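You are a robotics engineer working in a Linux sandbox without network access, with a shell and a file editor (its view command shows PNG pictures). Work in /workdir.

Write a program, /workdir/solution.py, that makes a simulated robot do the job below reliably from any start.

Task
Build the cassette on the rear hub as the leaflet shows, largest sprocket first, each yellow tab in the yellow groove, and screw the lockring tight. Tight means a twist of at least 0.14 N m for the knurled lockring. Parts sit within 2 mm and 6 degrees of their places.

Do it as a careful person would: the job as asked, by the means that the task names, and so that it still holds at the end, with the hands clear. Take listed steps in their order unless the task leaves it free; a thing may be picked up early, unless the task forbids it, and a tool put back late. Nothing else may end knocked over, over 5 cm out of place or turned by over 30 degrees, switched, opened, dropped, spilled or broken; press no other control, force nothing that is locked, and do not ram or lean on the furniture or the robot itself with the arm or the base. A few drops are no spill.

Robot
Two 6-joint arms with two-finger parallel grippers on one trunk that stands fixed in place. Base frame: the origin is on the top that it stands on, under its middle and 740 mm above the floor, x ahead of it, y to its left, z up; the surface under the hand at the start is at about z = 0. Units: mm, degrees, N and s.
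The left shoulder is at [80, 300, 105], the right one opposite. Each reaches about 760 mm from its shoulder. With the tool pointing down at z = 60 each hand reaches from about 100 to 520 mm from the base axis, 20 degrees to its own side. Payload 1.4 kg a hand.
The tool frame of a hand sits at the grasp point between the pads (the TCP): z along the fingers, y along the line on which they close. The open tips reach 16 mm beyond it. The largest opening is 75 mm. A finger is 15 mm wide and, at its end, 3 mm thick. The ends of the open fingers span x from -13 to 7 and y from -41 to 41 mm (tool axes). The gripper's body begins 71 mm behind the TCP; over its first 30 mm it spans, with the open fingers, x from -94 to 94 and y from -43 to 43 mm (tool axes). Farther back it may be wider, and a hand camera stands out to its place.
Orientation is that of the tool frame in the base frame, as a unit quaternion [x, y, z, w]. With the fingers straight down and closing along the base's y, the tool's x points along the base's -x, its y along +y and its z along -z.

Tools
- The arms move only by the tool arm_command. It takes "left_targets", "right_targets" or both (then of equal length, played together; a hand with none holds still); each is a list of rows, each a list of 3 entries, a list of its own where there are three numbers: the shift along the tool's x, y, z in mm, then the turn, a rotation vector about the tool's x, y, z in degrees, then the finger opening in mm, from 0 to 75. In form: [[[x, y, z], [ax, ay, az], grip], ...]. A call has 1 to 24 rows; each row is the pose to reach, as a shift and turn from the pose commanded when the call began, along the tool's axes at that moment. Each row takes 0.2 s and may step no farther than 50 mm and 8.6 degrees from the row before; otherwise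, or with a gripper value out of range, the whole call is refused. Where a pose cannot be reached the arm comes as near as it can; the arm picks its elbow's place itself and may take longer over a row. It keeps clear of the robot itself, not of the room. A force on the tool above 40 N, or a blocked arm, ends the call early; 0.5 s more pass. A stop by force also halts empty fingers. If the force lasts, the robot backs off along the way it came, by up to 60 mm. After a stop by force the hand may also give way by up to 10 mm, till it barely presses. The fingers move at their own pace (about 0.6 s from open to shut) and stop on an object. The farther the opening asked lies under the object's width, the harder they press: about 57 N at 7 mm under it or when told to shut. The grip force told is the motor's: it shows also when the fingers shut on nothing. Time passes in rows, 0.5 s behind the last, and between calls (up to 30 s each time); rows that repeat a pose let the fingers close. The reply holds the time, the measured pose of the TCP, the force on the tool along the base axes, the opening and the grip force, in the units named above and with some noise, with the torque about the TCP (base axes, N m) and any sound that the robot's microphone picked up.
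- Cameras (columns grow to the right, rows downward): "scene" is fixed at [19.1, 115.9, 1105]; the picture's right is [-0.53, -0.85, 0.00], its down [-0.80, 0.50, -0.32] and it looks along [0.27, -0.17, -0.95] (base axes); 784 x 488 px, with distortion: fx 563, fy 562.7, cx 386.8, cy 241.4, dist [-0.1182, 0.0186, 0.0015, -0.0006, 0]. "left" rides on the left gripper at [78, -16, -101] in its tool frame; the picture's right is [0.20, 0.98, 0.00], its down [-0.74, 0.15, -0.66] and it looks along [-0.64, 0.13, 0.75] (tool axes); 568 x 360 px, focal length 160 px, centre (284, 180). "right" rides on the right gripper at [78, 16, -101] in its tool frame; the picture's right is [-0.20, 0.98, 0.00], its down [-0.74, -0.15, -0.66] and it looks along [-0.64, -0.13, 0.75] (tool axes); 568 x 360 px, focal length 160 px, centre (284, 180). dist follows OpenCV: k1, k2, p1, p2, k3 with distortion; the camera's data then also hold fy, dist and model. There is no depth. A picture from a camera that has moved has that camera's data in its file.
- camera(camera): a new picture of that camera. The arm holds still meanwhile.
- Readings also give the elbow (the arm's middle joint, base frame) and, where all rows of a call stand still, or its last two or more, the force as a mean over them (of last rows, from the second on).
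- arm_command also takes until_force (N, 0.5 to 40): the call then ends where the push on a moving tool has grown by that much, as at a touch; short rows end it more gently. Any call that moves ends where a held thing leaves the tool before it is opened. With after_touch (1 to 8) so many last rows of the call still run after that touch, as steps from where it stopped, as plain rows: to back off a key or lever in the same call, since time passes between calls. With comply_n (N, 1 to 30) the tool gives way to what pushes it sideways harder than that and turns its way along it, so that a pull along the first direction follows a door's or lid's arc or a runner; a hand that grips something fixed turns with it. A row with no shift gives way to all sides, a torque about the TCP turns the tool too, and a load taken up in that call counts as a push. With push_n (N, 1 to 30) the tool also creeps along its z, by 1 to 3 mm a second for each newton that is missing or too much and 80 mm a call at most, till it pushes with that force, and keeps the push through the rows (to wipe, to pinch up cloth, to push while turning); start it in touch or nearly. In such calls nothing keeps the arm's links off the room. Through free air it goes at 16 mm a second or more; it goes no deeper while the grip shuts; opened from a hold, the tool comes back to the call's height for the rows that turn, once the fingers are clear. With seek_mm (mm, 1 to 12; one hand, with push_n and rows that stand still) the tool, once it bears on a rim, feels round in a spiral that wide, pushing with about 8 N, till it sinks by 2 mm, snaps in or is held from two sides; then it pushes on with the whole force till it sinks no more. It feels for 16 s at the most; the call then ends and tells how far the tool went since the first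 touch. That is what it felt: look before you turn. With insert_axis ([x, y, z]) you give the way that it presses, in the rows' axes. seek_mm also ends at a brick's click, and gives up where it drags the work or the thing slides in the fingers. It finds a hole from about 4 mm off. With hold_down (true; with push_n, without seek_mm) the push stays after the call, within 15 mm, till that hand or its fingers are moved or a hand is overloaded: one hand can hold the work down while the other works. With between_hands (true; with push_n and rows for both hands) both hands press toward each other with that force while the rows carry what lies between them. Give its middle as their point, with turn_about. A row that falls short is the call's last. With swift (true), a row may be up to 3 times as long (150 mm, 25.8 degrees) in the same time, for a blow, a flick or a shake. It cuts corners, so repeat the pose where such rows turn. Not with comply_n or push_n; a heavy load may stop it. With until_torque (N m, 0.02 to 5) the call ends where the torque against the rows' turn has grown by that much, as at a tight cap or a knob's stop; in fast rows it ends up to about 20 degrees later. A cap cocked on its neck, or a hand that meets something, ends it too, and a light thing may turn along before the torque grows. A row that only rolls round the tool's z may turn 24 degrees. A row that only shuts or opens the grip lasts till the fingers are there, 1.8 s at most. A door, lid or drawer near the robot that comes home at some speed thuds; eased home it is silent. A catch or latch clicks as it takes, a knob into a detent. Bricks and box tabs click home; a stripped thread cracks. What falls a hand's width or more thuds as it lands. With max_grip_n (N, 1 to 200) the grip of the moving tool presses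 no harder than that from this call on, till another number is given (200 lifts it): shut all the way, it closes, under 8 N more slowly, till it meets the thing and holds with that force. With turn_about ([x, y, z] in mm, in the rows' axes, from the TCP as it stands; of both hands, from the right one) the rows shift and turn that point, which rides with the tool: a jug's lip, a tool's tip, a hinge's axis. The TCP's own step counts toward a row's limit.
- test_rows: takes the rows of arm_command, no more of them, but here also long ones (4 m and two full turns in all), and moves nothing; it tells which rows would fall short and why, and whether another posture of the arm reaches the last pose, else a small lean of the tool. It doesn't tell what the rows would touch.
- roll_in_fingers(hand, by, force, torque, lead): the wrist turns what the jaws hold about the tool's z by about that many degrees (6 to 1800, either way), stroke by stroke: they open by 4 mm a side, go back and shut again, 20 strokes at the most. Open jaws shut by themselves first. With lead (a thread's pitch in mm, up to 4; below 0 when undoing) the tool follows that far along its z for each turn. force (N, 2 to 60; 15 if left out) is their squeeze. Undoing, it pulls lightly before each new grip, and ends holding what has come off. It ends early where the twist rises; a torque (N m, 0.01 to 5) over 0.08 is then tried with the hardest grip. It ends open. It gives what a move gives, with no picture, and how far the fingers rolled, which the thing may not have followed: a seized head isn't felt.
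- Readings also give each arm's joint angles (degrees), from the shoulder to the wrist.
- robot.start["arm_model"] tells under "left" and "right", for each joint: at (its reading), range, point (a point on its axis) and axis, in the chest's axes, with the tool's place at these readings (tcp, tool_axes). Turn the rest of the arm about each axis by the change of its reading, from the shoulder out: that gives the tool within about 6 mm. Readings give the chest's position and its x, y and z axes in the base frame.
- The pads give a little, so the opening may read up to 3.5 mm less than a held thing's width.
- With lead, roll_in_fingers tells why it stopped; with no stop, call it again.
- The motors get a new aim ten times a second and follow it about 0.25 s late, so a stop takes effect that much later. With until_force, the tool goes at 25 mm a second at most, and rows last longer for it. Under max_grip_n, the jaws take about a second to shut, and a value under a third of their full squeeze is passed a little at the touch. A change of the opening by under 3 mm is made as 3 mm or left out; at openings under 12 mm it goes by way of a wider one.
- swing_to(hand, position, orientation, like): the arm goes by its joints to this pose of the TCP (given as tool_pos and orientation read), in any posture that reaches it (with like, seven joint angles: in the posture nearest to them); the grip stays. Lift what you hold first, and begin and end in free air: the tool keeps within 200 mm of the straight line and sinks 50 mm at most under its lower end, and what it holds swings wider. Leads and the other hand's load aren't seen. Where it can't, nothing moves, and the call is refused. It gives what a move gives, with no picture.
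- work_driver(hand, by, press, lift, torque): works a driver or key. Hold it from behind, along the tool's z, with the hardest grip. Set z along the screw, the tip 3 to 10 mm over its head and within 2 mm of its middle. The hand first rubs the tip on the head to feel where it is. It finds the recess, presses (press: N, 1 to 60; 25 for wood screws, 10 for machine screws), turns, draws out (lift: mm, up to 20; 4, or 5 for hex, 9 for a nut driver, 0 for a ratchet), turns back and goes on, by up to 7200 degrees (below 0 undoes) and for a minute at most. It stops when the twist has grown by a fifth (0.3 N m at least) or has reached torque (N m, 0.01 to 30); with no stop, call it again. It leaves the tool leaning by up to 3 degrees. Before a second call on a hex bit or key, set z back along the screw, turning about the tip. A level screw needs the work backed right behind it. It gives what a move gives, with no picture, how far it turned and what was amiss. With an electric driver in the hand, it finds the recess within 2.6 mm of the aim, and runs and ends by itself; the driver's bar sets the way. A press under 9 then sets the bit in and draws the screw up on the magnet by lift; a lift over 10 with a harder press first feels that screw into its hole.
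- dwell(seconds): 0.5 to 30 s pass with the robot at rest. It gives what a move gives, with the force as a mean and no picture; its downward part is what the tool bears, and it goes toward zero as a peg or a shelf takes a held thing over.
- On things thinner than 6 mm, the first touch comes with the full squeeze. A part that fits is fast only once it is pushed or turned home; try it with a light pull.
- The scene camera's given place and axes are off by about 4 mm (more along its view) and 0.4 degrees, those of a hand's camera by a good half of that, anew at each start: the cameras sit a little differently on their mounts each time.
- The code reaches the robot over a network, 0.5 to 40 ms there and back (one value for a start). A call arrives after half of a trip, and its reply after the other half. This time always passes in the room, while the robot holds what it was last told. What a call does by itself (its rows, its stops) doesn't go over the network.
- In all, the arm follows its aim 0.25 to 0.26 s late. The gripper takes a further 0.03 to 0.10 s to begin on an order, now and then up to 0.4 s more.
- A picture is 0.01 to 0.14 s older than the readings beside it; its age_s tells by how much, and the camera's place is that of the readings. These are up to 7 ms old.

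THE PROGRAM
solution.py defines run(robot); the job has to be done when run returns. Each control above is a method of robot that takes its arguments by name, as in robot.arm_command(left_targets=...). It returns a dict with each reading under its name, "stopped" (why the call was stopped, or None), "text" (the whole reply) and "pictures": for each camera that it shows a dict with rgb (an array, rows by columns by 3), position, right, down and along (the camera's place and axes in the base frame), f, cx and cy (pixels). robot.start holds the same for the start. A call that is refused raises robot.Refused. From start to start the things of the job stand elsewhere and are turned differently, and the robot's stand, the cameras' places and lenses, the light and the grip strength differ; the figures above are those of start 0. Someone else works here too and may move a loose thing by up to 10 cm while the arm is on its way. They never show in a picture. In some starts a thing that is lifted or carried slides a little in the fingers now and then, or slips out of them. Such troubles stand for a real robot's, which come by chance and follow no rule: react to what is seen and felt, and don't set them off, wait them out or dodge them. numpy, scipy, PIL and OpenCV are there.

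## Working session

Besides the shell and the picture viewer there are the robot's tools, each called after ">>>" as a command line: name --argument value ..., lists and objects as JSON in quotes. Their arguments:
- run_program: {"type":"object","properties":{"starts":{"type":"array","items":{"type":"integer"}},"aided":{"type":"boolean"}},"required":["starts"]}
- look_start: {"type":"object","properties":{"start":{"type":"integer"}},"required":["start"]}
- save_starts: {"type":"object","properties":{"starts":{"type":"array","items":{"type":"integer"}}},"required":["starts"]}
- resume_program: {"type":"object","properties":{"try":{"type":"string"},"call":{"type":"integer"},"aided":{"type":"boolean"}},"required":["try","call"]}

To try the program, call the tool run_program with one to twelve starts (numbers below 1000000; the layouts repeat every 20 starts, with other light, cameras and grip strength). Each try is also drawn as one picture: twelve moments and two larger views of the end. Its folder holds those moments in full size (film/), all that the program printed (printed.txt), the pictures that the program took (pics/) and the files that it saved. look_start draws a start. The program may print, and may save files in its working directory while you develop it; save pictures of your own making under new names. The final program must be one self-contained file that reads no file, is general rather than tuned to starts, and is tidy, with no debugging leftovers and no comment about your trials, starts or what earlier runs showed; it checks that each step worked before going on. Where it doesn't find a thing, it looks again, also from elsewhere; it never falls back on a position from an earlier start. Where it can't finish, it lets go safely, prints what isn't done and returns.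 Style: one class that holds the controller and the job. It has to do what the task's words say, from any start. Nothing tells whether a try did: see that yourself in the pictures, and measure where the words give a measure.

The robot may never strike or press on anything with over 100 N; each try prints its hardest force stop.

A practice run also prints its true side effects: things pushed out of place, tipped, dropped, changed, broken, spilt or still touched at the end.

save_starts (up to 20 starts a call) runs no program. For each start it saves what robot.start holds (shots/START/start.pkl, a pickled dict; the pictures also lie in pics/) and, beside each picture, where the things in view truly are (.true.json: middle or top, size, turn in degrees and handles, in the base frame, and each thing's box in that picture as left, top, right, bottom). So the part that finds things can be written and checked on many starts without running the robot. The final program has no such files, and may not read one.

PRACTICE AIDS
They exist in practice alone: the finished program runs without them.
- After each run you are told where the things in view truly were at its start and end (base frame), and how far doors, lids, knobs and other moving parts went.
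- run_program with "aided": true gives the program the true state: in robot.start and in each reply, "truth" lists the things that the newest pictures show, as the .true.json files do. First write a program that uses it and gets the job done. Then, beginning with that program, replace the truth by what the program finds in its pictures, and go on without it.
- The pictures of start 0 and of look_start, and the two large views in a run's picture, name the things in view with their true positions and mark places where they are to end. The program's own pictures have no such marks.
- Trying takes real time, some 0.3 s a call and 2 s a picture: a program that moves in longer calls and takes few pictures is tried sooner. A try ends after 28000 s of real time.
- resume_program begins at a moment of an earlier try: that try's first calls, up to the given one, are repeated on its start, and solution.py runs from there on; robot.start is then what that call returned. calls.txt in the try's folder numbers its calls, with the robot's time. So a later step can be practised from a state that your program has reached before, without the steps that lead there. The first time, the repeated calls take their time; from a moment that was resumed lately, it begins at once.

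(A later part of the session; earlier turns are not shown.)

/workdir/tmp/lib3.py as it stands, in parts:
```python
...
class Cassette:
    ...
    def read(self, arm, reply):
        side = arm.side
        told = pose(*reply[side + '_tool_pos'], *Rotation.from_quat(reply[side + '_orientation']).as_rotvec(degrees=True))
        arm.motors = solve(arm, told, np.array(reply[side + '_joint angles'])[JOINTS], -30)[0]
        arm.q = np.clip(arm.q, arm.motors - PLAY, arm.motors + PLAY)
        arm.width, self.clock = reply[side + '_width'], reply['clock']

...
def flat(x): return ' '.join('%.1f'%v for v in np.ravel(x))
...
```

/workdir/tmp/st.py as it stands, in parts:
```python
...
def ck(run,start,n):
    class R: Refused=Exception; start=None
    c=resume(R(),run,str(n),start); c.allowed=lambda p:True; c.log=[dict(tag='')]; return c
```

```bash
cd /workdir && sed -n 420,820p src/job.py
```

```text
    def find(self, part):
        """Look for the part where it was last seen, and then all over the board."""
        hub = self.hub.M[:2, 3]
        last = hub if part.last is None else part.last[:2, 3]
        for other in (False, True):
            if part.M is None and norm(last - hub) < 60:
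                self.spot_on_hub(self.peer(*hub, CRUISE, other)[1], part, .53)
        self.survey([part], [last + step for step in ((-40, 0), (-20, 70), (-20, -70), (-110, 0))], 80)
        self.survey([part], [hub + step for step in product((30, -100), (-130, 130, -280, 280))], 80)
        if part.M is None:
            raise Trouble('it was not found')

    # Picking up.

    def grips(self, part):
        """The ways to take the part, with their costs. A part that is too wide for the jaws is taken between a tooth
        of its bore and its rim, with the fingertips hardly showing below it."""
        wide, keyed = part.radius > 36, part.kind == 'sprocket'
        width, tilt = (part.radius - 16, 20) if wide else (2 * part.radius, 14 if part.thick < 4 else 10 * keyed)
        full = part.thick + (1.6 if wide else 2.5 if part.thick < 4 else .5 if keyed else -.5)
        turns = range(-140, 181, 40) if wide else range(-170, 181, 10) if keyed else range(-90, 91, 10)

        def grip(yaw, side, lean, depth):
            h, slope = depth - part.thick / 2, np.tan(np.radians(lean))
            return pose(az=yaw) @ hand(lean, (min(h / slope, 11.5) - h * slope) / 2, side * (part.radius + 16) / 2, -depth)

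        for arm, turn, side, lean in product(self.arms, turns, (1, -1) if wide else (0,), (10, *range(14, 43, 2))):
            to_part, to_hub = (bearing(arm.points[0] - thing.M[:3, 3]) for thing in (part, self.hub))
            to_hub = wrap(to_hub - yaw_of(self.hub.M))
            if keyed:
                yaw = at_hub = turn + 90 * side
                dip = min((-100, -62, -20, 20, 62, 100), key=lambda a: abs(a - turn))
            else:
                yaw, at_hub, dip = turn - yaw_of(part.M) + (yaw_of(self.hub.M) if part.kind == 'spacer' else to_part), to_hub, to_hub
            tips = apply(part.M @ grip(yaw, side, lean, full) @ TIP, [(0, -width / 2, 0), (0, width / 2, 0)])
            floor = part.rest - part.thick if part.kind == 'spacer' and abs(turn) > 40 else BOARD
            depth = full - np.clip(floor - tips[:, 2].min(), 0, full - part.thick + .3)
            askew = abs(wrap(yaw + yaw_of(part.M) - to_part)) + abs(wrap(at_hub - to_hub))
            cost = abs(lean - 14) + .05 * askew + .02 * norm(arm.points[0] - part.M[:3, 3]) + 3 * part.tried.count((arm, turn, side))
            cost += 3 * (full - depth) + keyed * min(((turn - dip) / 15) ** 2 + (dip / 45) ** 2, 6)
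            direct = depth > 2 + .9 * wide and abs(turn) <= (100 if wide else 60 if keyed else 40)
            yield Bag(arm=arm, part=part, wide=wide, width=width, tilt=tilt, below=depth - part.thick, turn=dip, direct=direct,
                      frame=pose(az=yaw - at_hub + dip), grip=grip(yaw, side, lean, depth), cost=cost, way=(arm, turn, side), lean=lean)

    def plan(self, part):
        """The cheapest grip that has room and can put the part on the hub, or else back on its rest."""
        plans = sorted(self.grips(part), key=lambda plan: plan.cost)
        for direct, plan in product((True, False), plans):
            if plan.direct >= direct and self.has_room(plan) and self.reaches(plan.arm, part.M @ plan.grip, elbow=8):
                goals = [self.top(plan) @ pose(z=z, ay=t) @ inv(plan.frame) @ plan.grip for z, t in ((0, 8 * plan.wide), (12, plan.tilt))]
                if (self.reaches(plan.arm, *goals) if direct else self.resting(plan.arm, part, plan.grip) is not None) and self.allowed(plan):
                    plan.direct = direct
                    part.tried.append(plan.way)
                    return plan
        self.lose(part)
        raise Trouble('no grip reaches it')

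    def resting(self, arm, part, grip):
        """The part's pose on its rest, turned no more than this arm and grip need; None if out of reach."""
        for turn in sorted(range(-160, 181, 20), key=abs):
            place = part.home @ pose(az=turn)
            if self.reaches(arm, place @ grip) and self.clearance(place @ grip) > 5:
                return place

    def reaches(self, arm, *goals, elbow=0):
        return all(solve(arm, goal, arm.rest, MARGIN + np.eye(6)[2] * elbow)[1] < .5 for goal in goals)

    def allowed(self, plan):
        """Whether the robot lets the hand come this near to its own body."""
        arm, goal = plan.arm, plan.part.M @ plan.grip
        inwards = (arm.points[0] - goal[:3, 3]) * [1, 1, 0]
        goals = raised(self.tool(arm), CRUISE), raised(goal, CRUISE), pose(*8 * inwards / norm(inwards) - [0, 0, 5]) @ goal
        origin = inv(forward(arm, arm.aim)[0])
        rows = [six(origin @ forward(arm, solve(arm, goal, arm.rest, offset=arm.offset)[0])[0]).tolist() for goal in goals]
        return 'row 3' not in self.robot.test_rows(**{arm.side + '_targets': [[row[:3], row[3:], 60] for row in rows]})['text']

    def has_room(self, plan):
        """Whether the hand fits there; notes how far the jaws may open. On the hub, a finger has to go beside the axle."""
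        tool, high = plan.part.M @ plan.grip, self.on_hub(plan.part)
        if self.clearance(tool) < 5 and not high or norm((tool @ plan.arm.mount)[:2, 3] - plan.arm.points[0, :2]) < 105:
            return False
        solids = [(other.M, 0, other.radius + 2, 1) for other in self.parts if other is not plan.part and other.M is not None and (high or other not in self.stack)]
        solids += [(self.hub.M, 0, 9, 8.5), (self.hub.M, 14.3, 17.6, 0), (self.hub.M, 0, 17.6, -5)]
        for plan.slack in np.arange(6.5, 1 if high else 6, -.5):
            points = [(x, side * (plan.width / 2 + plan.slack + y), z) for side in (-1, 1) for z, back, thick in ((15, -5.6, 2.5), (5, -12, 3.6))
                      for x in np.linspace(back, 7, 5) for y in (0, thick)]
            for M, inner, outer, top in solids:
                x, y, z = apply(inv(M) @ tool, points).T
                if ((inner < np.hypot(x, y)) & (np.hypot(x, y) < outer) & (z < top)).any():
                    break
            else:
                return True
        return False

    def below(self, plan, hold):
        """How far the fingertip that is nearer to the part's middle stands out under it."""
        tips = apply(inv(hold), [finger_corners(plan.width, side)[0] for side in (-1, 1)])
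        return -plan.part.thick - (tips[norm(tips[:, :2], axis=1).argmin(), 2] if plan.wide else tips[:, 2].mean())

    def watch(self, arm, part):
        """Look at a part that should be in plain sight, and tell how far the fingers reach under it."""
        if not any(part in self.look(arm, part).found for _ in range(2)):
            self.lose(part)
            raise Trouble('it was not where it had been seen')
        return inv(self.tool(arm)) @ part.M

    def pick(self, plan):
        arm, part, within = plan.arm, plan.part, .6 if plan.wide else 1
        opening, close = plan.width + 2 * plan.slack, min(1.6, plan.slack / 4)
        self.park(self.arms[arm is self.arms[0]])
        arm.grip = min(75, opening)
        self.travel(arm, part.M @ pose(z=30 if self.on_hub(part) else 50) @ plan.grip)
        for height, step in (10, 20), (0, 4):
            self.watch(arm, part)
            self.go(arm, part.M @ pose(z=height) @ plan.grip, step=step)
            if height and self.on_hub(part):
                self.watch(arm, part)
                self.settle(arm, part.M @ pose(z=5), inv(plan.grip), (close, close, 2, 1, 1, 2.5))
        for _ in range(4):
            self.watch(arm, part)
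            self.settle(arm, part.M, inv(plan.grip), (close, close, within / 2, 1, 1, 2.5))
            self.jaws(arm, plan.width - 10)
            self.loosen(part, 1.5, 1.5, .25, .7, .7, 2)
            if tilt_of(part.M) > 2:
                self.loosen(part, 0, 0, 1, 2, 2, 0)
            hold = self.watch(arm, part)
            self.note('gripped', part, plan, self.below(plan, hold))
            if abs(arm.width - plan.width + 1) < 3.5 and abs(self.below(plan, hold) - plan.below) < within:
                arm.held, arm.hold, arm.held_width, part.M = part, hold, arm.width, None
                return self.go(arm, pose(z=15) @ self.tool(arm), step=5)
            self.jaws(arm, opening)
            self.loosen(part, 1, 1, .25, .3, .3, 1)
        raise Trouble('the grip was not good')

    def lay(self, arm):
        """Put the held part back on its rest."""
        part = arm.held
        place = self.resting(arm, part, inv(arm.hold))
        place = part.home if place is None else place
        self.travel(arm, pose(z=30) @ place @ inv(arm.hold))
        self.look(arm)
        self.go(arm, pose(z=.5) @ place @ inv(arm.hold), step=4)
        self.jaws(arm, arm.width + 13)
        part.last = place

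    def withdraw(self, arm):
        """Put back what the hand holds, open it and lift it."""
        if arm.held:
            self.lay(arm)
        elif arm.grip < arm.width - 2:
            self.jaws(arm, arm.width + 9)
        tool = self.tool(arm)
        goal = raised(tool, CRUISE if self.clearance(tool) < 10 else 60)
        if goal[2, 3] > tool[2, 3] + 10:
            self.go(arm, goal, step=10)

    # Threading a part onto the splines.

    def top(self, plan):
        """The frame on top of the splines whose x points to the side that the part is tipped to."""
        return self.hub.M @ pose(az=plan.turn)

    def underside(self, plan):
        """The middle of the held part's underside, in the tool."""
        return plan.arm.hold @ plan.frame @ pose(z=-plan.part.thick)

    def over(self, plan, out, across, z, tilt, yaw=0, roll=0):
        """The tool's pose that puts the held part there."""
        return self.top(plan) @ pose(out, across, z, roll, tilt) @ pose(az=yaw) @ inv(self.underside(plan))

    def where(self, plan):
        return six(inv(self.top(plan)) @ self.tool(plan.arm) @ self.underside(plan))

    def guide(self, plan, keys, step=1.5):
        return self.follow(plan.arm, chain([self.over(plan, *key) for key in keys], step, 2), free=False)

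    def press(self, plan, *keys):
        """Lead the held part through these places (out, across, z, tilt, yaw) while it bears inwards and down with these forces."""
        arm, q, path = plan.arm, plan.arm.q, []
        for *place, inwards, down in keys:
            q = solve(arm, self.over(plan, *place), q, offset=arm.offset)[0]
            lever = np.degrees(forward(arm, q + arm.offset, self.underside(plan))[1][:3]) / 1000
            path.append(q - self.top(plan)[:3, :3] @ [inwards, 0, down] @ lever / STIFFNESS)
        return self.play(arm, path, free=False)

    def land(self, plan, out, across):
        """Lower the tipped part at this place by the shoulder alone, till the low side of its bore is beside the splines."""
        arm, low = plan.arm, plan.tilt / 8 * (1 if plan.wide else .5)
        q = solve(arm, self.over(plan, out, across, plan.tilt / 5, plan.tilt), arm.q, offset=arm.offset)[0] + arm.offset
        lift = np.eye(6)[1] / forward(arm, q, self.underside(plan))[1][2, 1]
        start = forward(arm, q + 4 * lift, self.underside(plan))[0]
        self.go(arm, start @ inv(self.underside(plan)), step=4)
        self.look(arm, self.hub)
        self.settle(arm, start, self.underside(plan), (1, .8, 2, 2, 2, 1))
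        for extra in (0, 1.5, 3):
            if self.where(plan)[2] > low + 1.8:
                self.play(arm, [arm.q - lift * (self.where(plan)[2] - low + extra) * n / 4 for n in range(1, 5)], free=False)

    def hook(self, plan, side):
        """Pull the tipped part's bore against the splines, sweep it sideways and rock it till the teeth mesh, and
        level it as far as the fingers allow. Tells whether it then stays centred."""
        arm, tilt, k = plan.arm, plan.tilt, plan.tilt / 20
        out, across = (3.5, 2.5 * side) if plan.wide else (4.5, 0)
        self.land(plan, out, across)
        z = (3.5 if plan.wide else 1.5) * k
        self.press(plan, *np.linspace((*self.where(plan)[:2], z, tilt, 0, 0, 1), (2 * k, across, z, tilt, 0, 3, 1.7), 4))
        if plan.part.kind == 'sprocket':
            self.press(plan, *[(1.5 * k, v * side, .85 * z, tilt, 1.5 * (-1) ** (n // 2), 3, 1.7) for n, v in enumerate(np.linspace(2, -2.5, 8))])
            self.press(plan, *[(k, v * side, .6 * z, tilt, yaw, 3, 1.7) for v, yaw in ((-1.3, 1.5), (0, 1.5), (1.5, -1.5), (.7, -1), (0, 0))])
            below = self.below(plan, arm.hold)
            z, end = (below - .7, np.clip(4.4 + 1.8 * below, 5.5, 7.5)) if plan.wide else (0, tilt / 2)
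            self.press(plan, *np.linspace((k, 0, k, tilt, 0, 2.5, 1.7), (0, 0, z, end, 0, 2.5, 1.7), 6))
            for roll in (4 * side, -6 * side, 0):
                self.look(arm, self.hub)
                self.note('level', self.where(plan)[:5])
                if self.where(plan)[0] < .4 or not roll:
                    break
                self.press(plan, *[(0, 0, z + abs(r) / 4, end, 0, r, 2.5, 1.7) for r in roll * np.array([.5, 1, 1, .5, 0, -.5, -1, -1, -.5, 0, .15, 0])])
            k, tilt = 0, end
        if not plan.wide:
            self.press(plan, *np.linspace((k, 0, k, tilt, 0, 2.5, 1.7), (0, 0, -2, 0, 0, 1.5, 1.7), 6), (0, 0, -3.5, 0, 0, 0, 1.7), (0, 0, -4, 0, 0, 0, 1.7))
            self.look(arm, self.hub)
        out, across, z, roll, tilt, _ = self.where(plan)
        self.note('hooked', self.where(plan), 'p%.1f' % self.below(plan, arm.hold))
        if plan.wide:
            return -1 < out < .4 and abs(across) < 1.3 and z < 2.2 and abs(roll) < 3.5 and tilt < 9
        return z < -1.3 and np.hypot(out, across) < 2

    def bring(self, plan):
        """Carry the held part over the hub and look at both."""
        arm = plan.arm
        self.travel(arm, self.over(plan, 0, 0, 32, 0))
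        self.go(arm, self.over(plan, 0, 0, 28, plan.tilt))
        if not any({self.hub, *self.stack} & {*self.look(arm, self.hub).found} for _ in range(2)):
            self.lose(self.hub, *self.stack)
            raise Trouble('the hub was not where it had been seen')
        if plan.wide and not .5 < self.below(plan, arm.hold) < 3:
            raise Trouble('it has slid in the fingers')
        self.go(arm, self.over(plan, plan.tilt / 20, 0, 14, plan.tilt), step=10)

    def mount(self, plan):
        arm, part = plan.arm, plan.part
        self.bring(plan)
        for side in (1, -1, 1, -1):
            if self.hook(plan, side):
                break
            out, across, z, _, tilt, _ = self.where(plan)
            self.guide(plan, [(out, across, z, tilt), (out, across, 5, tilt), (2, across, 8, plan.tilt)], 3)
        else:
            raise Trouble('its teeth did not mesh')
        floor = part.seat - part.thick + self.below(plan, arm.hold)
        _, across, z, *_ = self.where(plan)
        if not plan.wide and floor < z - 3:
            self.go(arm, self.over(plan, 0, across, floor + 1, 0), step=4, free=False)
        self.release(arm, 22)

    def release(self, arm, height):
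        """Let the held part go on the hub, and see where it has got to."""
        part = arm.held
        self.jaws(arm, arm.width + 9)
        self.go(arm, raised(self.tool(arm), self.hub.M[2, 3] + height), step=8)
        part.last = self.hub.M
        self.spot_on_hub(self.look(arm, self.hub), part, .4)

    def tamp(self, part):
        """Push a part that is stuck on the splines down to its place with both fingertips."""
        arm, idle = sorted(self.arms, key=lambda arm: norm(arm.points[0] - self.hub.M[:3, 3]))

        def goal(z, lean):
            return self.post(arm, *self.hub.M[:3, 3] + [0, 0, z], lean)

        lean = next((lean for lean in range(14, 40, 2) if self.reaches(arm, goal(15, lean))), 40)
        self.lose(part)
        self.park(idle)
        arm.grip = 38
        self.travel(arm, goal(15, lean))
        self.look(arm, self.hub)
        self.settle(arm, goal(5, lean), np.eye(4), (1, 1, 2, 2, 2, 4))
        self.go(arm, goal(part.seat - 3, lean), step=4, until_force=15)
        self.go(arm, goal(22, lean), step=8)
        self.spot_on_hub(self.look(arm, self.hub), part, .4)

    # Screwing the lockring.

    def set_on(self, plan):
        """Set the lockring flat on its thread."""
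        arm = plan.arm
        self.bring(plan)
        self.look(arm, self.hub)
        self.settle(arm, self.top(plan) @ pose(z=12), self.underside(plan), (.5, .5, 2, 1, 1, 5))
        self.press(plan, *np.linspace((0, 0, 11, 0, 0, 0, 0), (0, 0, 7, 0, 0, 0, 1), 5))
        self.release(arm, 0)

    def strokes(self, arm, ring):
        """The tool's poses, from the lockring's top, along the widest clockwise stroke that the arm can make."""
        middle = bearing(apply(inv(self.hub.M), arm.points[0]))
        for swing, lean in product((42, 36, 30, 24, 18), range(14, 37, 2)):
            poses = [pose(az=middle + a) @ hand(lean, 3, 0, -5.5) for a in np.arange(swing, -swing - 1, -6)]
            if self.reaches(arm, *(self.hub.M @ pose(z=z) @ M for M in (poses[0], poses[-1]) for z in (ring.seat, THREAD_END))):
                return poses
        raise Trouble('the arm cannot turn it')

    def screw(self, ring):
        """Turn the lockring stroke by stroke till it bears on the cassette, and tighten it."""
        arm, idle = sorted(self.arms, key=lambda arm: norm(arm.points[0] - self.hub.M[:3, 3]))
        poses, opening = self.strokes(arm, ring), 2 * ring.radius + 12
        swing, whole = 6 * (len(poses) - 1), True
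        self.note('strokes', swing, round(180 - tilt_of(poses[0])))
        self.park(idle)
        arm.grip = opening
        self.travel(arm, self.hub.M @ pose(z=ring.seat + 15) @ poses[0])
        for turned in range(0, 12 * 360, swing):
            if not any(ring in self.look(arm, ring).found for _ in range(2)) or turned > 900 and ring.seat > THREAD_START - .8:
                self.lose(self.stack.pop())
                raise Trouble('it is not on its thread')
            ring.seat = max(THREAD_END, ring.M[2, 3] - self.hub.M[2, 3])
            path = [self.hub.M @ pose(z=ring.seat) @ M for M in poses]
            if (abs(gap(path[0], self.tool(arm))[:3]) > (2.5, 2.5, 1)).any():
                self.settle(arm, path[0], np.eye(4), (2, 2, .8, 2, 2, 4))
            twist = self.twist(arm) if ring.seat < THREAD_END + (1 if whole else 2) else 0
            self.note('stroke', ring, turned, twist)
            if twist > TIGHT:
                return self.jaws(arm, opening)
            self.jaws(arm, 0, 20)
            whole = self.follow(arm, path[1:], until_torque=.15)
            self.jaws(arm, opening)
            self.follow(arm, path[-2::-1] if whole else chain([self.tool(arm), path[0]], 5, 6))
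            ring.M = pose(z=-swing / 400 * whole) @ ring.M
            self.loosen(ring, 0, 0, .2, 0, 0, 0)
        raise Trouble('it did not get tight')

    def twist(self, arm):
        """Grip the lockring hard and wind up the wrist; tells the twist that the lockring withstands."""
        self.jaws(arm, 0)
        clockwise = -np.sign(forward(arm, arm.q)[1][5, 5])
        for _ in range(6):
            aim = np.r_[arm.aim[:5], arm.motors[5] + 3.4 * clockwise]
            self.command(arm, [(arm.aim + aim) / 2, aim, aim])
            twist = (arm.aim[5] - arm.motors[5]) * clockwise * STIFFNESS[5]
            if not .6 * TIGHT < twist < TIGHT:
                break
        self.command(arm, [arm.motors])
        return twist

    # The job.

    def advance(self, part):
        """Do the next thing that brings the part nearer to its place; tells whether it is finished."""
        for arm in self.arms:
            self.withdraw(arm)
        if self.hub.M is None:
            self.find_hub()
        if part.M is None:
            self.find(part)
        if part not in self.stack:
            if self.on_hub(part) and part.M[2, 3] < self.hub.M[2, 3] + part.thick - 2 and tilt_of(part.M) < 12:
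                self.tamp(part)
            else:
                plan = self.plan(part)
                self.note('plan', part, plan)
                self.pick(plan)
                if plan.direct:
                    (self.set_on if part.kind == 'lockring' else self.mount)(plan)
        if part.kind == 'lockring' and part in self.stack:
            self.screw(part)
        return part in self.stack

    def fit(self, part):
        deadline = self.clock + PATIENCE
        for _ in range(12):
            try:
                if self.advance(part):
                    return
            except Trouble as trouble:
                print(f'{part.name}: {trouble}')
            if self.clock > deadline:
                break
        raise Trouble(f'the {part.name} could not be fitted')

    def build(self):
        self.find_hub()
        self.survey(self.parts, [self.hub.M[:2, 3] + step for step in product((-100, 10), (-260, -130, 130, 260))], 80)
        self.proceed()

    def proceed(self):
        for part in self.parts[len(self.stack):]:
            if part.kind == 'spacer':
                spacers = [other for other in self.parts if other.kind == 'spacer' and other not in self.stack]
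                part = min(spacers, key=lambda other: -other.M[1, 3] if other.M is not None else 1e9)
            part.seat = THREAD_START if part.kind == 'lockring' else (self.stack[-1].seat if self.stack else SHOULDER) + part.thick
            self.fit(part)
        for arm in self.arms:
            self.withdraw(arm)
            self.park(arm)

    def note(self, *what):
        pass
```

```bash
cd /workdir && cat src/dbg.py src/dev.py src/y2.py src/y14.py mk.sh; cat tmp/st.py; cat tmp/sm.py
```

```text
import pickle, json, glob, time
np.set_printoptions(suppress=True,linewidth=200,precision=2)
def draw(v,M,mod,sc=4,pad=40,gamma=1,im=None):
    im=cv2.resize((255*(v.image/255)**gamma).astype(np.uint8),None,fx=sc,fy=sc,interpolation=cv2.INTER_CUBIC)
    u0=outline(v,M,mod)[1]; fr=sample(v.free,u0[None])[0]>.99; uv=(u0+.5)*sc-.5
    for u,f in zip(uv.clip(-9999,9999),fr): cv2.circle(im,tuple(int(round(k)) for k in u),1,(255,0,255) if f else (0,120,255),-1)
    a=np.maximum(uv.min(0).astype(int)-pad,0); b=np.maximum(uv.max(0).astype(int)+pad,a+10)
    return im[a[1]:b[1],a[0]:b[0]]
def mont(ims,cols,out='tmp/a.png'):
    H=max(i.shape[0] for i in ims);W=max(i.shape[1] for i in ims)
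    ims=[cv2.copyMakeBorder(i,0,H-i.shape[0],0,W-i.shape[1],0) for i in ims]
    while len(ims)%cols: ims.append(ims[0]*0)
    cv2.imwrite(out,np.vstack([np.hstack(ims[i:i+cols]) for i in range(0,len(ims),cols)])[:,:,::-1])
def picfile(p):
    d=json.load(open(p[:-4]+'.json')); d['rgb']=cv2.imread(p)[:,:,::-1].copy(); return d
NAME={28:'twenty eight',26:'twenty six',24:'twenty four',22:'twenty two',20:'twenty tooth',18:'eighteen',16:'sixteen',14:'fourteen',12:'twelve'}
def truename(t): return NAME[int(t.name[:2])] if t.kind=='sprocket' else dict(spacer='cassette spacer',lockring='knurled',hub='rear hub')[t.kind]
def logview(e):
    im=sharpened(e['rgb'].astype(np.float32))
    return Bag(image=im,log=np.log(cv2.GaussianBlur(im,(0,0),.6)+12),free=e['free'].astype(np.float32),f=159.7,c=np.array([283.5,179.5]),pose=e['pose'])
def model(n): return sprocket(int(n[:2]),4.3 if n[:2]=='12' else 1.8) if n[0].isdigit() else spacer() if n=='spacer' else lockring() if n=='lockring' else hub()

CAP_CALLS=1400
class Counted:
    def __init__(s,r,n=0): s.r=r; s.n=n; s.start=r.start; s.Refused=r.Refused; s.last=r.start; s.truth={}; s.calls=[]
    def __getattr__(s,k):
        f=getattr(s.r,k)
        def g(**kw):
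            s.n+=1
            if s.n>CAP_CALLS: raise RuntimeError('too many calls')
            r=f(**kw)
            if k not in('camera','test_rows'):
                s.last=r
                if 'out of reach' in r['text']: print('  SHORT',s.n,[l for l in r['text'].split('\n') if 'out of reach' in l][0][50:200])
                if r['stopped']: print(' STOP',s.n,r['stopped'].split('): ')[-1][:34],end=';')
            t=r.get('truth')
            if t: s.truth=t
            return r
        return g
def flat(x): return ' '.join('%.1f'%v for v in np.ravel(x))
class Dev(Cassette):
    verbose=0; mute=('start','down','test')
    def __init__(s,robot):
        s.log=[]; s.moves=[]; s.fits=[]; super().__init__(robot)
    def true(s,t):
        T=s.robot.truth; T=T.get('things',[]) if isinstance(T,dict) else T
        T=[x for x in T if x['name'].startswith(truename(t))]
        if t.kind=='spacer' or t.kind=='lockring': T=sorted(T,key=lambda x:-x['centre'][2])[:1]
        return [(x['centre'],x['yaw'],x['tilt']) for x in T]
    def command(s,arm,aims,**o):
        q=arm.motors; r=super().command(arm,aims,**o); s.moves.append((s.robot.n,arm.side,q,np.array(aims),arm.motors,arm.width,s.robot.last[arm.side+'_ft_force'],np.array(s.robot.last[arm.side+'_wrist_torque']))); return r
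    def note(s,what,a,*m):
        n=s.robot.n
        if what=='picture':
            s.fits=[]; v=m[0]
            s.log.append(dict(n=n,tag='',side=a.side,rgb=v.image.astype(np.uint8),free=v.free>.5,pose0=v.pose,q=a.q,motors=a.motors,offset0=a.offset,mount=a.mount,width=a.width,truth=s.robot.truth,fits=s.fits))
        elif what=='looked':
            s.log[-1].update(pose=m[0].pose,offset=a.offset,held=a.held and a.held.name,hold=a.held and a.hold,things=[(t.name,t.M) for t in s.things],stack=[(t.name,t.seat) for t in s.stack],doubt=np.sqrt(np.diag(s.doubt)))
            if s.verbose: print('  look',n,len(s.log)-1,a.side[0],flat(gap(m[0].pose,s.log[-1]['pose0'])),'|',*['%s %.2f/%.0f'%(k[:3],f['score'],f['surprise']) for k,f in s.fits])
        elif what=='fit': s.fits.append((a.name,{k:v for k,v in vars(m[0]).items()}))
        elif what=='held':
            s.fits.append(('held',vars(m[0]))); s.fits.append(('slid',vars(m[1])))
        elif what=='candidate':
            if s.verbose>1 and m[1].score>.45: print('   cand',a.name[:3],flat(m[0][:2,3]),'%.2f %.2f'%(m[1].score,m[2]))
        elif what=='plan':
            p=m[0]; print('#%d'%n,a.name[:2],'%s%d,%d'%(p.arm.side[0],p.lean,p.way[1])+' rescue'*(not p.direct)+' slack%.1f'%p.slack*bool(p.slack<6.5),end=';'); s.save('%d'%n)
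        elif what=='gripped':
            p=m[0]; s.log[-1]['tag']='grip '+a.name[:3]; print(' g %.1f p%.1f'%(p.arm.width-p.width,m[1]),end=';')
        elif what=='released':
            s.log[-1]['tag']='rel '+a.name[:3]; t=s.true(a); want=140.8+a.seat-(a.thick/2 if a.kind!='lockring' else 5.85)
            print(' rel',len(s.log)-1,'%.2f %.1f'%(m[0].score,m[0].step[2]),'' if t and abs(t[0][0][2]-want)<1.2 else 'TRUE %s want %.1f'%(t,want))
        elif what=='spotted':
            if a.last is not None: print(' spotted',len(s.log)-1,flat(a.M[:3,3]-a.M[:3,2]*a.thick/2),'y%.0f t%.0f'%(yaw_of(a.M)+90,tilt_of(a.M)),s.near(a),end=';')
        elif what=='stroke':
            if m[1] or s.verbose: print(' stroke',m[0],'z%.1f'%a.seat,'T%.2f'%m[1],s.true(a)[:1] if m[1]>.2 or s.verbose else '',end=';')
        elif what in s.mute: pass
        else: print(' '+what,*[flat(x) if isinstance(x,np.ndarray) else '%.2f'%x if isinstance(x,float) else x for x in (a,*m)],end=';')
    def near(s,t):
        T=s.robot.truth; T=T.get('things',[]) if isinstance(T,dict) else T
        T=sorted([x for x in T if x['name'].startswith(truename(t))],key=lambda x:norm(np.array(x['centre'])-t.M[:3,3]))[:1]
        return [(flat(x['centre']),x['yaw'],x['tilt']) for x in T]
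    def check(s,a):
        t=s.true(a)
        if t and abs(t[0][0][2]-(140.8+a.seat-a.thick/2))>1.6: raise Trouble('not seated')
    def dump(s):
        for e in s.log:
            if e['rgb'].ndim==3: e['rgb']=cv2.imencode('.png',e['rgb'])[1]; e['free']=np.packbits(e['free'])
        pickle.dump(dict(log=s.log,moves=s.moves,arms=[{k:v for k,v in vars(a).items() if k!='held'} for a in s.arms]),open('log.pkl','wb'))
    def save(s,tag):
        d={k:x for k,x in vars(s).items() if k not in('robot','log','moves','fits')}
        class P(pickle.Pickler):
            def persistent_id(_,o):
                if isinstance(o,Bag):
                    if id(o) not in ids: ids[id(o)]=len(bags); bags.append(o)
                    return ids[id(o)]
        ids={};bags=[]
        with open('ck_%s.pkl'%tag,'wb') as f:
            P(f).dump((d,s.robot.n)); k=0
            while k<len(bags): P(f).dump(vars(bags[k])); k+=1
def resume(robot,run,tag,start='*'):
    bags={}
    class U(pickle.Unpickler):
        def persistent_load(_,k): return bags.setdefault(k,Bag())
    with open(glob.glob('/workdir/runs/%03d_start%s/ck_%s.pkl'%(run,start,tag))[0],'rb') as f:
        d,n=U(f).load(); k=0
        while k<len(bags): vars(bags[k]).update(U(f).load()); k+=1
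    c=Dev.__new__(Dev); vars(c).update(d); c.robot=Counted(robot,n); c.log=[]; c.moves=[]; c.fits=[]; return c
def loadlog(run,start='*'):
    D=pickle.load(open(glob.glob('/workdir/runs/%03d_start%s/log.pkl'%(run,start))[0],'rb'))
    for e in D['log']: e['rgb']=cv2.imdecode(e['rgb'],1); e['free']=np.unpackbits(e['free']).reshape(360,568)
    return D
import contextlib, sys, traceback
@contextlib.contextmanager
def logged():
    out=sys.stdout; f=sys.stdout=open('log.txt','w',buffering=1)
    try: yield
    except Trouble as e: print('TROUBLE',e)
    except Exception: traceback.print_exc(file=f)
    finally:
        sys.stdout=out; f.close(); print(open('log.txt').read()[-120:])
def run(robot):
    with logged():
        c=Dev(Counted(robot))
        try: c.build(); print('DONE')
        finally: c.dump()
import os
class Drop(Dev):
    def mount(s,plan):
        if not s.todo: return Dev.mount(s,plan) if s.mode=='hub' else s.done(plan)
        s.todo=0; arm=plan.arm; part=plan.part; R=s.R
        if s.mode=='hub':
            s.bring(plan); t=R.choice([0,0,8,16]); o=R.normal(size=2)*1.8; s.go(arm,s.over(plan,o[0]+t/6,o[1],3+t/5,t,R.normal()*2),step=4)
        else:
            d=R.normal(size=2)*(30 if s.k%2 else 10); s.go(arm,pose(*d,R.choice([15,60,140]))@s.tool(arm))
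        M=s.tool(arm)@arm.hold; s.jaws(arm,arm.width+9); part.last=M; print(' DROP',flat(M[:3,3]),end=';'); raise Trouble('dropped')
    set_on=mount
    def done(s,plan): print(' RECOVERED'); raise StopIteration
def run(robot):
    k=int(os.getcwd().split('start')[-1]); mode=MODES[k]
    with logged():
        c=(Dev if mode=='lock' else Drop)(Counted(robot)); c.mode=mode; c.R=np.random.default_rng(k)
        try:
            c.find_hub(); c.survey(c.parts,[c.hub.M[:2,3]+d for d in product((-100,10),(-260,-130,130,260))],80)
            if mode=='lock':
                p=c.parts[-1]; p.seat=THREAD_START; c.fit(p)
            for c.k in range(9*(mode!='lock')):
                if c.robot.n>260: break
                p=c.parts[c.k if mode=='hub' else (5*c.k+k)%17]; c.todo=1
                p.seat=THREAD_START if p.kind=='lockring' else (c.stack[-1].seat if c.stack else SHOULDER)+p.thick
                try: c.fit(p)
                except StopIteration: pass
            print('DONE')
        finally: c.dump()
MODES={0:'lock',13:'lock',2:'lock',1:'hub',4:'hub',5:'hub',8:'hub',3:'board',6:'board',9:'board',10:'board',18:'board'}
cd /workdir; cat src/vis.py src/job.py src/dbg.py src/dev.py > tmp/lib3.py; cat tmp/lib3.py src/$1.py > solution.py; python -c "import ast;ast.parse(open('solution.py').read())"
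import sys,time; sys.path.insert(0,'tmp')
from lib3 import *
def ck(run,start,n):
    class R: Refused=Exception; start=None
    c=resume(R(),run,str(n),start); c.allowed=lambda p:True; c.log=[dict(tag='')]; return c
import sys,re
# sm.py run start... : compact summary of a log
for st in sys.argv[2:]:
    t=open('runs/%03d_start%s/log.txt'%(int(sys.argv[1]),st)).read()
    t=re.sub(r' g (-?[\d.]+) p(-?[\d.]+);',lambda m:' g%s'%m[2] if float(m[1])>-5 else ' g!',t)
    t=re.sub(r' level (\S+) (\S+) (\S+) \S+ \S+;',r' L\1',t)
    t=re.sub(r' hooked (\S+) (\S+) (\S+) \S+ \S+ \S+ p(\S+);',r' H(\1,\2,\3)p\4',t)
    t=re.sub(r' rel \d+ (\S+) \S+ ?',r' R\1',t); t=re.sub(r' stroke \d+ z\S+ T(\S+) (\[[^;]*\])?;',r' T\1',t)
    t=re.sub(r'\n',' ',t); t=re.sub(r'the torque grew by the amount aske;','tq',t)
    print('==',st,t[:int(2600)])
```

```bash
cd /workdir && cp src/job.py old/job_054.py && cp src/vis.py old/vis_054.py && cat > tmp/g1.py <<'E'
from st import *
import re
for st in (100,101,102,103,104,105,106,107,109,111,113,118):
    ns=sorted(int(re.findall(r'ck_(\d+)',p)[0]) for p in glob.glob('runs/054_start%d/ck_*.pkl'%st))
    L=np.array([[a.lag[:,0] for a in ck(54,st,n).arms] for n in ns])
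    print(st,len(ns),'L',flat(abs(L[:,0]).max(0)),'R',flat(abs(L[:,1]).max(0)),'| mean',flat(L[:,0].mean(0)),'|',flat(L[:,1].mean(0)))
E
python tmp/g1.py; grep -c "not where" runs/054_*/log.txt; cat tmp/o3.py; cat tmp/l.py; cat tmp/s.py
```

```text
100 18 L 0.1 0.7 0.4 0.4 0.3 0.1 R 0.3 0.4 0.4 0.3 0.4 0.3 | mean 0.1 -0.3 -0.3 -0.2 0.1 0.1 | 0.1 -0.2 -0.1 0.0 0.1 -0.0
101 6 L 0.2 0.3 0.3 0.4 0.2 0.5 R 0.3 0.5 0.2 0.1 0.1 0.5 | mean 0.0 -0.1 0.0 -0.0 0.0 -0.1 | -0.1 0.1 -0.0 0.0 -0.0 -0.2
102 20 L 0.3 0.6 0.3 0.3 0.4 0.4 R 0.4 0.5 0.7 0.7 0.5 0.5 | mean 0.0 -0.3 -0.0 -0.1 0.0 -0.1 | -0.1 -0.1 -0.0 -0.0 -0.2 -0.1
103 2 L 0.1 0.2 0.6 0.1 0.1 0.1 R 0.1 0.2 0.1 0.2 0.0 0.3 | mean 0.0 0.1 -0.4 -0.0 0.0 -0.1 | -0.1 -0.2 0.1 -0.2 -0.0 -0.3
104 18 L 0.3 0.3 0.8 0.6 0.4 0.3 R 0.4 0.5 0.6 0.5 0.2 0.3 | mean 0.0 -0.0 -0.3 -0.0 0.1 0.1 | -0.1 -0.1 -0.2 -0.1 -0.0 0.1
105 10 L 0.8 6.2 2.4 2.7 3.2 1.1 R 0.8 1.7 1.9 2.0 0.2 0.9 | mean -0.2 2.0 0.6 -0.1 0.9 -0.1 | 0.5 1.0 -1.2 1.3 0.0 0.6
106 18 L 0.4 0.9 0.7 0.6 0.5 0.6 R 0.5 3.5 1.2 5.7 1.1 0.4 | mean 0.1 -0.4 0.3 -0.3 0.1 0.1 | 0.1 0.1 -0.0 0.0 -0.0 0.1
107 19 L 0.2 0.7 0.4 0.4 0.3 0.2 R 0.3 1.2 1.7 4.4 2.4 0.8 | mean 0.0 -0.5 -0.2 -0.4 0.0 -0.0 | -0.0 -0.1 -0.1 0.3 0.0 -0.2
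109 17 L 0.3 0.5 0.4 0.4 0.3 0.4 R 0.3 0.8 0.4 0.5 0.3 0.5 | mean 0.1 -0.2 -0.1 -0.2 0.0 0.1 | -0.0 -0.4 0.1 -0.3 -0.0 -0.0
111 10 L 0.2 0.2 0.4 0.3 0.2 0.2 R 0.2 0.0 0.1 0.2 0.0 0.3 | mean 0.0 -0.1 -0.1 -0.0 -0.0 0.1 | 0.2 -0.0 0.1 -0.2 -0.0 0.3
113 14 L 0.0 0.2 0.3 0.5 0.0 0.2 R 3.9 2.2 2.7 1.3 1.3 4.0 | mean -0.0 -0.2 -0.3 -0.5 0.0 -0.2 | 1.4 -1.1 1.3 -0.6 0.5 1.3
118 17 L 0.2 0.7 0.5 0.4 0.3 0.2 R 0.2 0.5 0.3 0.5 0.3 0.4 | mean 0.0 -0.3 0.0 -0.3 0.0 -0.0 | -0.0 -0.3 -0.1 -0.1 0.0 -0.1
runs/054_start100/log.txt:0
runs/054_start101/log.txt:0
runs/054_start102/log.txt:0
runs/054_start103/log.txt:0
runs/054_start104/log.txt:0
runs/054_start105/log.txt:5
runs/054_start106/log.txt:5
runs/054_start107/log.txt:0
runs/054_start109/log.txt:0
runs/054_start111/log.txt:0
runs/054_start113/log.txt:2
runs/054_start118/log.txt:0
import sys,time; sys.path.insert(0,'tmp')
from lib3 import *
# offline: on-hub finder, fallen finder and plans on logged pictures
def state(run,start,i):
    D=loadlog(run,start); e=D['log'][i]
    class R: Refused=Exception; start=pickle.load(open('shots/0/start.pkl','rb'))
    c=Dev(Counted(R())); c.allowed=lambda p:True; c.log=[dict(tag='')]; c.robot.truth=e['truth']; c.doubt*=.01
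    for t,(n,M) in zip(c.things,e['things']): t.M=M; t.home=M
    for n,z in e['stack']:
        t=next(t for t in c.parts if t.name==n and t.M is not None and t.M[2,3]>90 and t not in c.stack and abs(t.M[2,3]-c.hub.M[2,3]-z)<1.5); t.seat=z; c.stack.append(t)
    a=c.arms[e['side']=='right']; a.q=e['q']; a.offset=e['offset']; a.mount=e['mount']; v=logview(e); v.found=[1]
    return c,a,v,D
for st,i,name in ((2,107,'18'),(13,27,'28'),(9,77,'22'),(0,144,'20'),(18,160,'16'),(2,91,'20')):
    c,a,v,D=state(50,st,i); p=next(t for t in c.parts if t.name[:2]==name); p.M=None; p.last=c.hub.M; p.seat=(c.stack[-1].seat if c.stack else SHOULDER)+p.thick
    p.home=[dict(e['things'])[p.name] for e in D['log'] if dict(e['things'])[p.name] is not None][0]
    t=time.time(); c.spot_on_hub(v,p,.4); print('\n',st,'t%.1f'%(time.time()-t),p in c.stack,p.M is not None and (six(inv(c.hub.M)@p.M),c.near(p)))
    if p.M is not None and p not in c.stack:
        t=time.time()
        try: q=c.plan(p); print('  plan',q.arm.side,q.way[1:],q.lean,q.direct,q.slack,q.below,'t%.1f'%(time.time()-t))
        except Trouble as e: print(e,time.time()-t)
for st,i,name in ((1,71,'22'),(1,75,'22'),(6,56,'24'),(6,60,'24'),(6,51,'24'),(0,118,'20')):
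    c,a,v,D=state(50,st,i); p=next(t for t in c.parts if t.name[:2]==name); p.M=None; p.last=c.hub.M
    p.home=[dict(e['things'])[p.name] for e in D['log'] if dict(e['things'])[p.name] is not None][0]
    t=time.time(); c.spot(a,v,[p]); print('\n',st,'t%.1f'%(time.time()-t))
    if p.M is not None:
        t=time.time()
        try: q=c.plan(p); print('  plan',q.arm.side,q.way[1:],q.lean,q.direct,q.slack,q.below,'t%.1f'%(time.time()-t))
        except Trouble as e: print(e,time.time()-t)
import sys; sys.path.insert(0,'tmp')
from lib3 import *
# l.py run start a:b  -> moves and looks by call number
D=loadlog(int(sys.argv[1]),sys.argv[2]); a,b=map(int,sys.argv[3].split(':')); out=[]
for n,side,q0,aims,q,w,F,T in D['moves']:
    if a<=n<b: out.append((n,'%d %s rows%d q %s | aim-q %s w%.1f F %s'%(n,side[0],len(aims),flat(q),flat(aims[-1]-q),w,flat(F))))
for i,e in enumerate(D['log']):
    if a<=e['n']<b: out.append((e['n'],'%d LOOK %d d %s | %s'%(e['n'],i,flat(gap(e['pose'],e['pose0'])),' '.join('%s %.2f/%.0f'%(k[:4],f['score'],f['surprise']) for k,f in e['fits']))))
for n,s in sorted(out): print(s)
import sys; sys.path.insert(0,'tmp')
from lib3 import *
# s.py run start idx,idx|a:b|tagprefix [scale] [box] [cols]
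L=loadlog(int(sys.argv[1]),sys.argv[2])['log']; A=sys.argv[3:]
ids=range(*map(int,A[0].split(':'))) if ':' in A[0] else [i for i,e in enumerate(L) if e['tag'].startswith(A[0])] if A[0][0].isalpha() else [int(i) for i in A[0].split(',')]
sc=float(A[1]) if len(A)>1 else 2; b=[int(x) for x in (A[2] if len(A)>2 else '170,50,400,240').split(',')]
ims=[]
for i in ids:
    if i>=len(L): break
    im=cv2.resize(L[i]['rgb'][b[1]:b[3],b[0]:b[2]],None,fx=sc,fy=sc,interpolation=cv2.INTER_CUBIC); im=(255*(im/255)**.75).astype(np.uint8); cv2.putText(im,'%d %s'%(i,L[i]['tag']),(3,14),0,.5,(255,0,255),1); ims.append(im)
mont(ims,int(A[3]) if len(A)>3 else 4)
```

```bash
cd /workdir && cat > tmp/g2.py <<'E'
import re,glob,numpy as np
rows=[]
for p in sorted(glob.glob('runs/054_start*/log.txt')):
    t=open(p).read()
    for seg in re.split(r'(?=#\d+ )',t)[1:]:
        m=re.match(r'#(\d+) (\d\d) (\S+?)[; ]',seg)
        if not m or int(m[2])<18: continue
        lv=re.findall(r' level ([^;]*);| hooked ([^;]*);',seg)
        if lv: print(p[14:17],m[1],m[2],m[3].ljust(9),' | '.join(a for a,b in lv if a),' p',[b.split('p')[1] for a,b in lv if b],'TRUE' if 'TRUE' in seg else '')
E
python tmp/g2.py
```

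```text
100 29 28 l32,20    -0.4 0.7 -0.1 0.8 6.7  p ['1.1'] 
100 95 26 r14,-60   -0.2 -0.0 0.5 -0.1 6.3  p ['1.1'] 
100 219 24 r22,100   -0.2 0.1 0.5 -0.0 6.0  p ['1.0'] 
100 292 22 r14,-60   1.1 -0.3 0.5 -0.4 7.7 | -0.5 -0.0 1.0 0.5 6.9  p ['1.8'] 
100 355 20 r26,-20   2.2 0.1 0.3 0.1 5.9 | 0.2 -0.0 0.4 -1.0 6.4  p ['1.3'] 
100 424 18 r14,-60   1.0 -0.1 0.6 -1.4 5.4 | -0.6 -0.1 1.0 0.7 5.8  p ['1.2'] 
101 40 28 l16,20    0.7 -0.7 0.9 -0.6 5.5 | -8.1 -1.4 3.7 0.8 6.8 | 1.2 -0.1 0.2 -0.4 6.0 | -0.5 -0.2 0.4 -0.1 5.0  p ['0.8', '0.9'] 
101 225 24 l16,20    1.9 1.9 1.5 0.5 5.4 | 1.2 2.5 1.6 1.1 5.6  p [] TRUE
102 61 28 l14,-100  -0.4 0.3 0.6 0.3 6.8  p ['1.3'] 
102 147 26 r14,-20   -0.1 1.0 1.8 0.1 6.9  p ['2.4'] 
102 231 24 l14,20    0.0 -0.1 1.0 -1.0 7.0  p ['2.2'] 
102 316 22 r14,100   -0.0 -0.1 0.9 0.0 7.6  p ['1.8'] 
102 374 20 l14,-60   -0.1 0.1 0.6 -0.5 7.0  p ['1.7'] 
102 461 18 r14,100   -0.1 0.5 1.2 -3.6 7.2 | -0.1 -0.1 1.4 -0.0 7.6  p ['2.5', '2.5'] 
103 32 28 l32,20    -0.7 -0.9 0.7 0.4 5.7  p ['0.8'] 
104 29 28 l14,20    -0.2 0.3 0.0 -0.8 7.6  p ['1.7'] 
104 89 26 r14,-20   -0.0 -0.0 1.6 0.3 7.3  p ['2.7'] 
104 151 24 l14,20    -0.1 0.1 -0.1 -0.3 6.5  p ['1.1'] 
104 213 22 r14,-20   1.1 0.1 0.8 -0.0 7.4 | -0.2 0.3 1.0 0.3 6.2  p ['1.8'] 
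104 277 20 l14,20    -0.0 -0.3 0.6 0.1 6.8  p ['1.8'] 
104 341 18 r14,-20   -0.0 -0.0 0.0 0.3 6.7  p ['1.1'] 
106 29 28 l24,20    -0.5 -0.4 1.4 -4.8 5.4 | -0.8 -0.9 1.4 0.2 6.2  p ['1.1', '1.1'] 
106 108 26 r14,-60   -0.3 -0.3 1.3 -0.8 6.2  p ['1.3'] 
106 172 24 l24,20    2.3 0.5 0.5 0.1 5.8 | -7.2 0.8 2.3 0.1 7.0 | -0.1 0.0 0.9 0.1 5.4  p ['0.9', '0.7'] 
106 252 22 r14,-60   -0.3 -0.1 0.7 -0.3 7.1  p ['1.4'] 
106 315 20 l24,20    0.5 -0.4 1.2 -0.9 7.0 | -6.8 -1.9 3.0 0.4 7.1 | 0.3 -0.3 1.0 -0.4 6.5  p ['1.5', '1.4'] 
106 396 18 r14,-60   -0.8 -0.9 0.9 -1.9 7.0  p ['1.8'] TRUE
106 771 18 l32,-20   1.2 -0.2 -0.7 1.9 9.3 | 0.7 0.4 -1.0 1.9 8.8 | -7.0 0.0 3.1 4.1 10.1 | 2.1 -2.4 0.1 1.6 8.7 | -6.3 -0.9 2.3 2.9 9.2 | 0.1 0.3 0.9 1.9 8.8  p ['0.7', '0.5', '0.4'] TRUE
107 29 28 l26,20    0.6 0.7 1.1 -7.9 5.3 | -8.6 -4.2 7.1 0.6 6.3 | -0.2 -0.9 0.7 0.8 6.4  p ['1.2', '1.0'] 
107 141 26 r14,-60   -0.2 -0.2 1.1 -0.9 6.9  p ['1.9'] 
107 199 24 l24,20    0.0 -0.6 1.2 -0.0 7.5  p ['1.8'] 
107 263 22 r14,-60   -0.1 -0.2 0.1 -0.6 7.0  p ['1.2'] 
107 338 20 l24,20    0.2 -0.6 0.9 -1.0 7.1  p ['1.8'] 
107 607 18 r14,-60   -0.4 -0.4 0.5 -0.4 7.0  p ['1.6'] 
109 37 28 l16,20    -0.1 -0.6 1.0 1.0 6.9  p ['1.1'] 
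109 136 26 r14,-20   -0.1 0.0 0.5 0.1 6.9  p ['1.6'] 
109 203 24 l16,20    0.0 0.0 0.7 0.1 7.1  p ['1.7'] 
109 270 22 r14,-20   0.1 0.1 0.7 -0.3 7.1  p ['2.0'] 
109 333 20 l16,20    -0.2 -0.7 0.6 -0.6 6.0  p ['1.3'] 
109 403 18 r14,60    -0.1 0.3 0.1 -0.1 7.7  p ['1.8'] 
113 28 28 r26,-60   -0.6 -0.5 0.4 0.2 5.3  p ['0.7'] 
113 86 26 r14,-60   1.3 -0.5 1.2 -0.3 7.4 | -0.3 -0.2 1.3 0.1 7.0  p ['2.2'] 
113 149 24 r14,-20   1.1 0.1 0.7 -0.6 7.3 | -0.3 -0.1 0.8 -0.2 7.0  p ['1.7'] 
113 250 22 r14,60    0.7 0.6 -0.3 0.4 5.6 | -6.3 0.9 1.4 0.7 6.2 | -0.1 0.3 -0.3 0.8 5.2  p ['0.2', '0.3'] 
113 388 20 r14,-20   -0.3 0.2 0.8 0.9 6.5  p ['2.0'] 
113 508 18 r14,20    -0.0 0.2 0.7 -0.5 7.8  p ['1.8'] 
118 32 28 l14,20    -0.5 0.2 0.3 -0.0 7.0  p ['1.5'] 
118 89 26 r14,-20   0.2 0.2 0.9 -0.1 7.3  p ['2.0'] 
118 150 24 l14,20    -0.0 0.1 0.8 -0.5 7.1  p ['1.8'] 
118 213 22 r14,-20   -0.0 0.1 0.6 -0.0 6.9  p ['1.6'] 
118 269 20 l14,20    -0.0 -0.0 0.7 0.5 6.4  p ['1.5'] 
118 331 18 r14,60    -0.1 0.5 0.2 0.0 7.4  p ['1.6'] 
```

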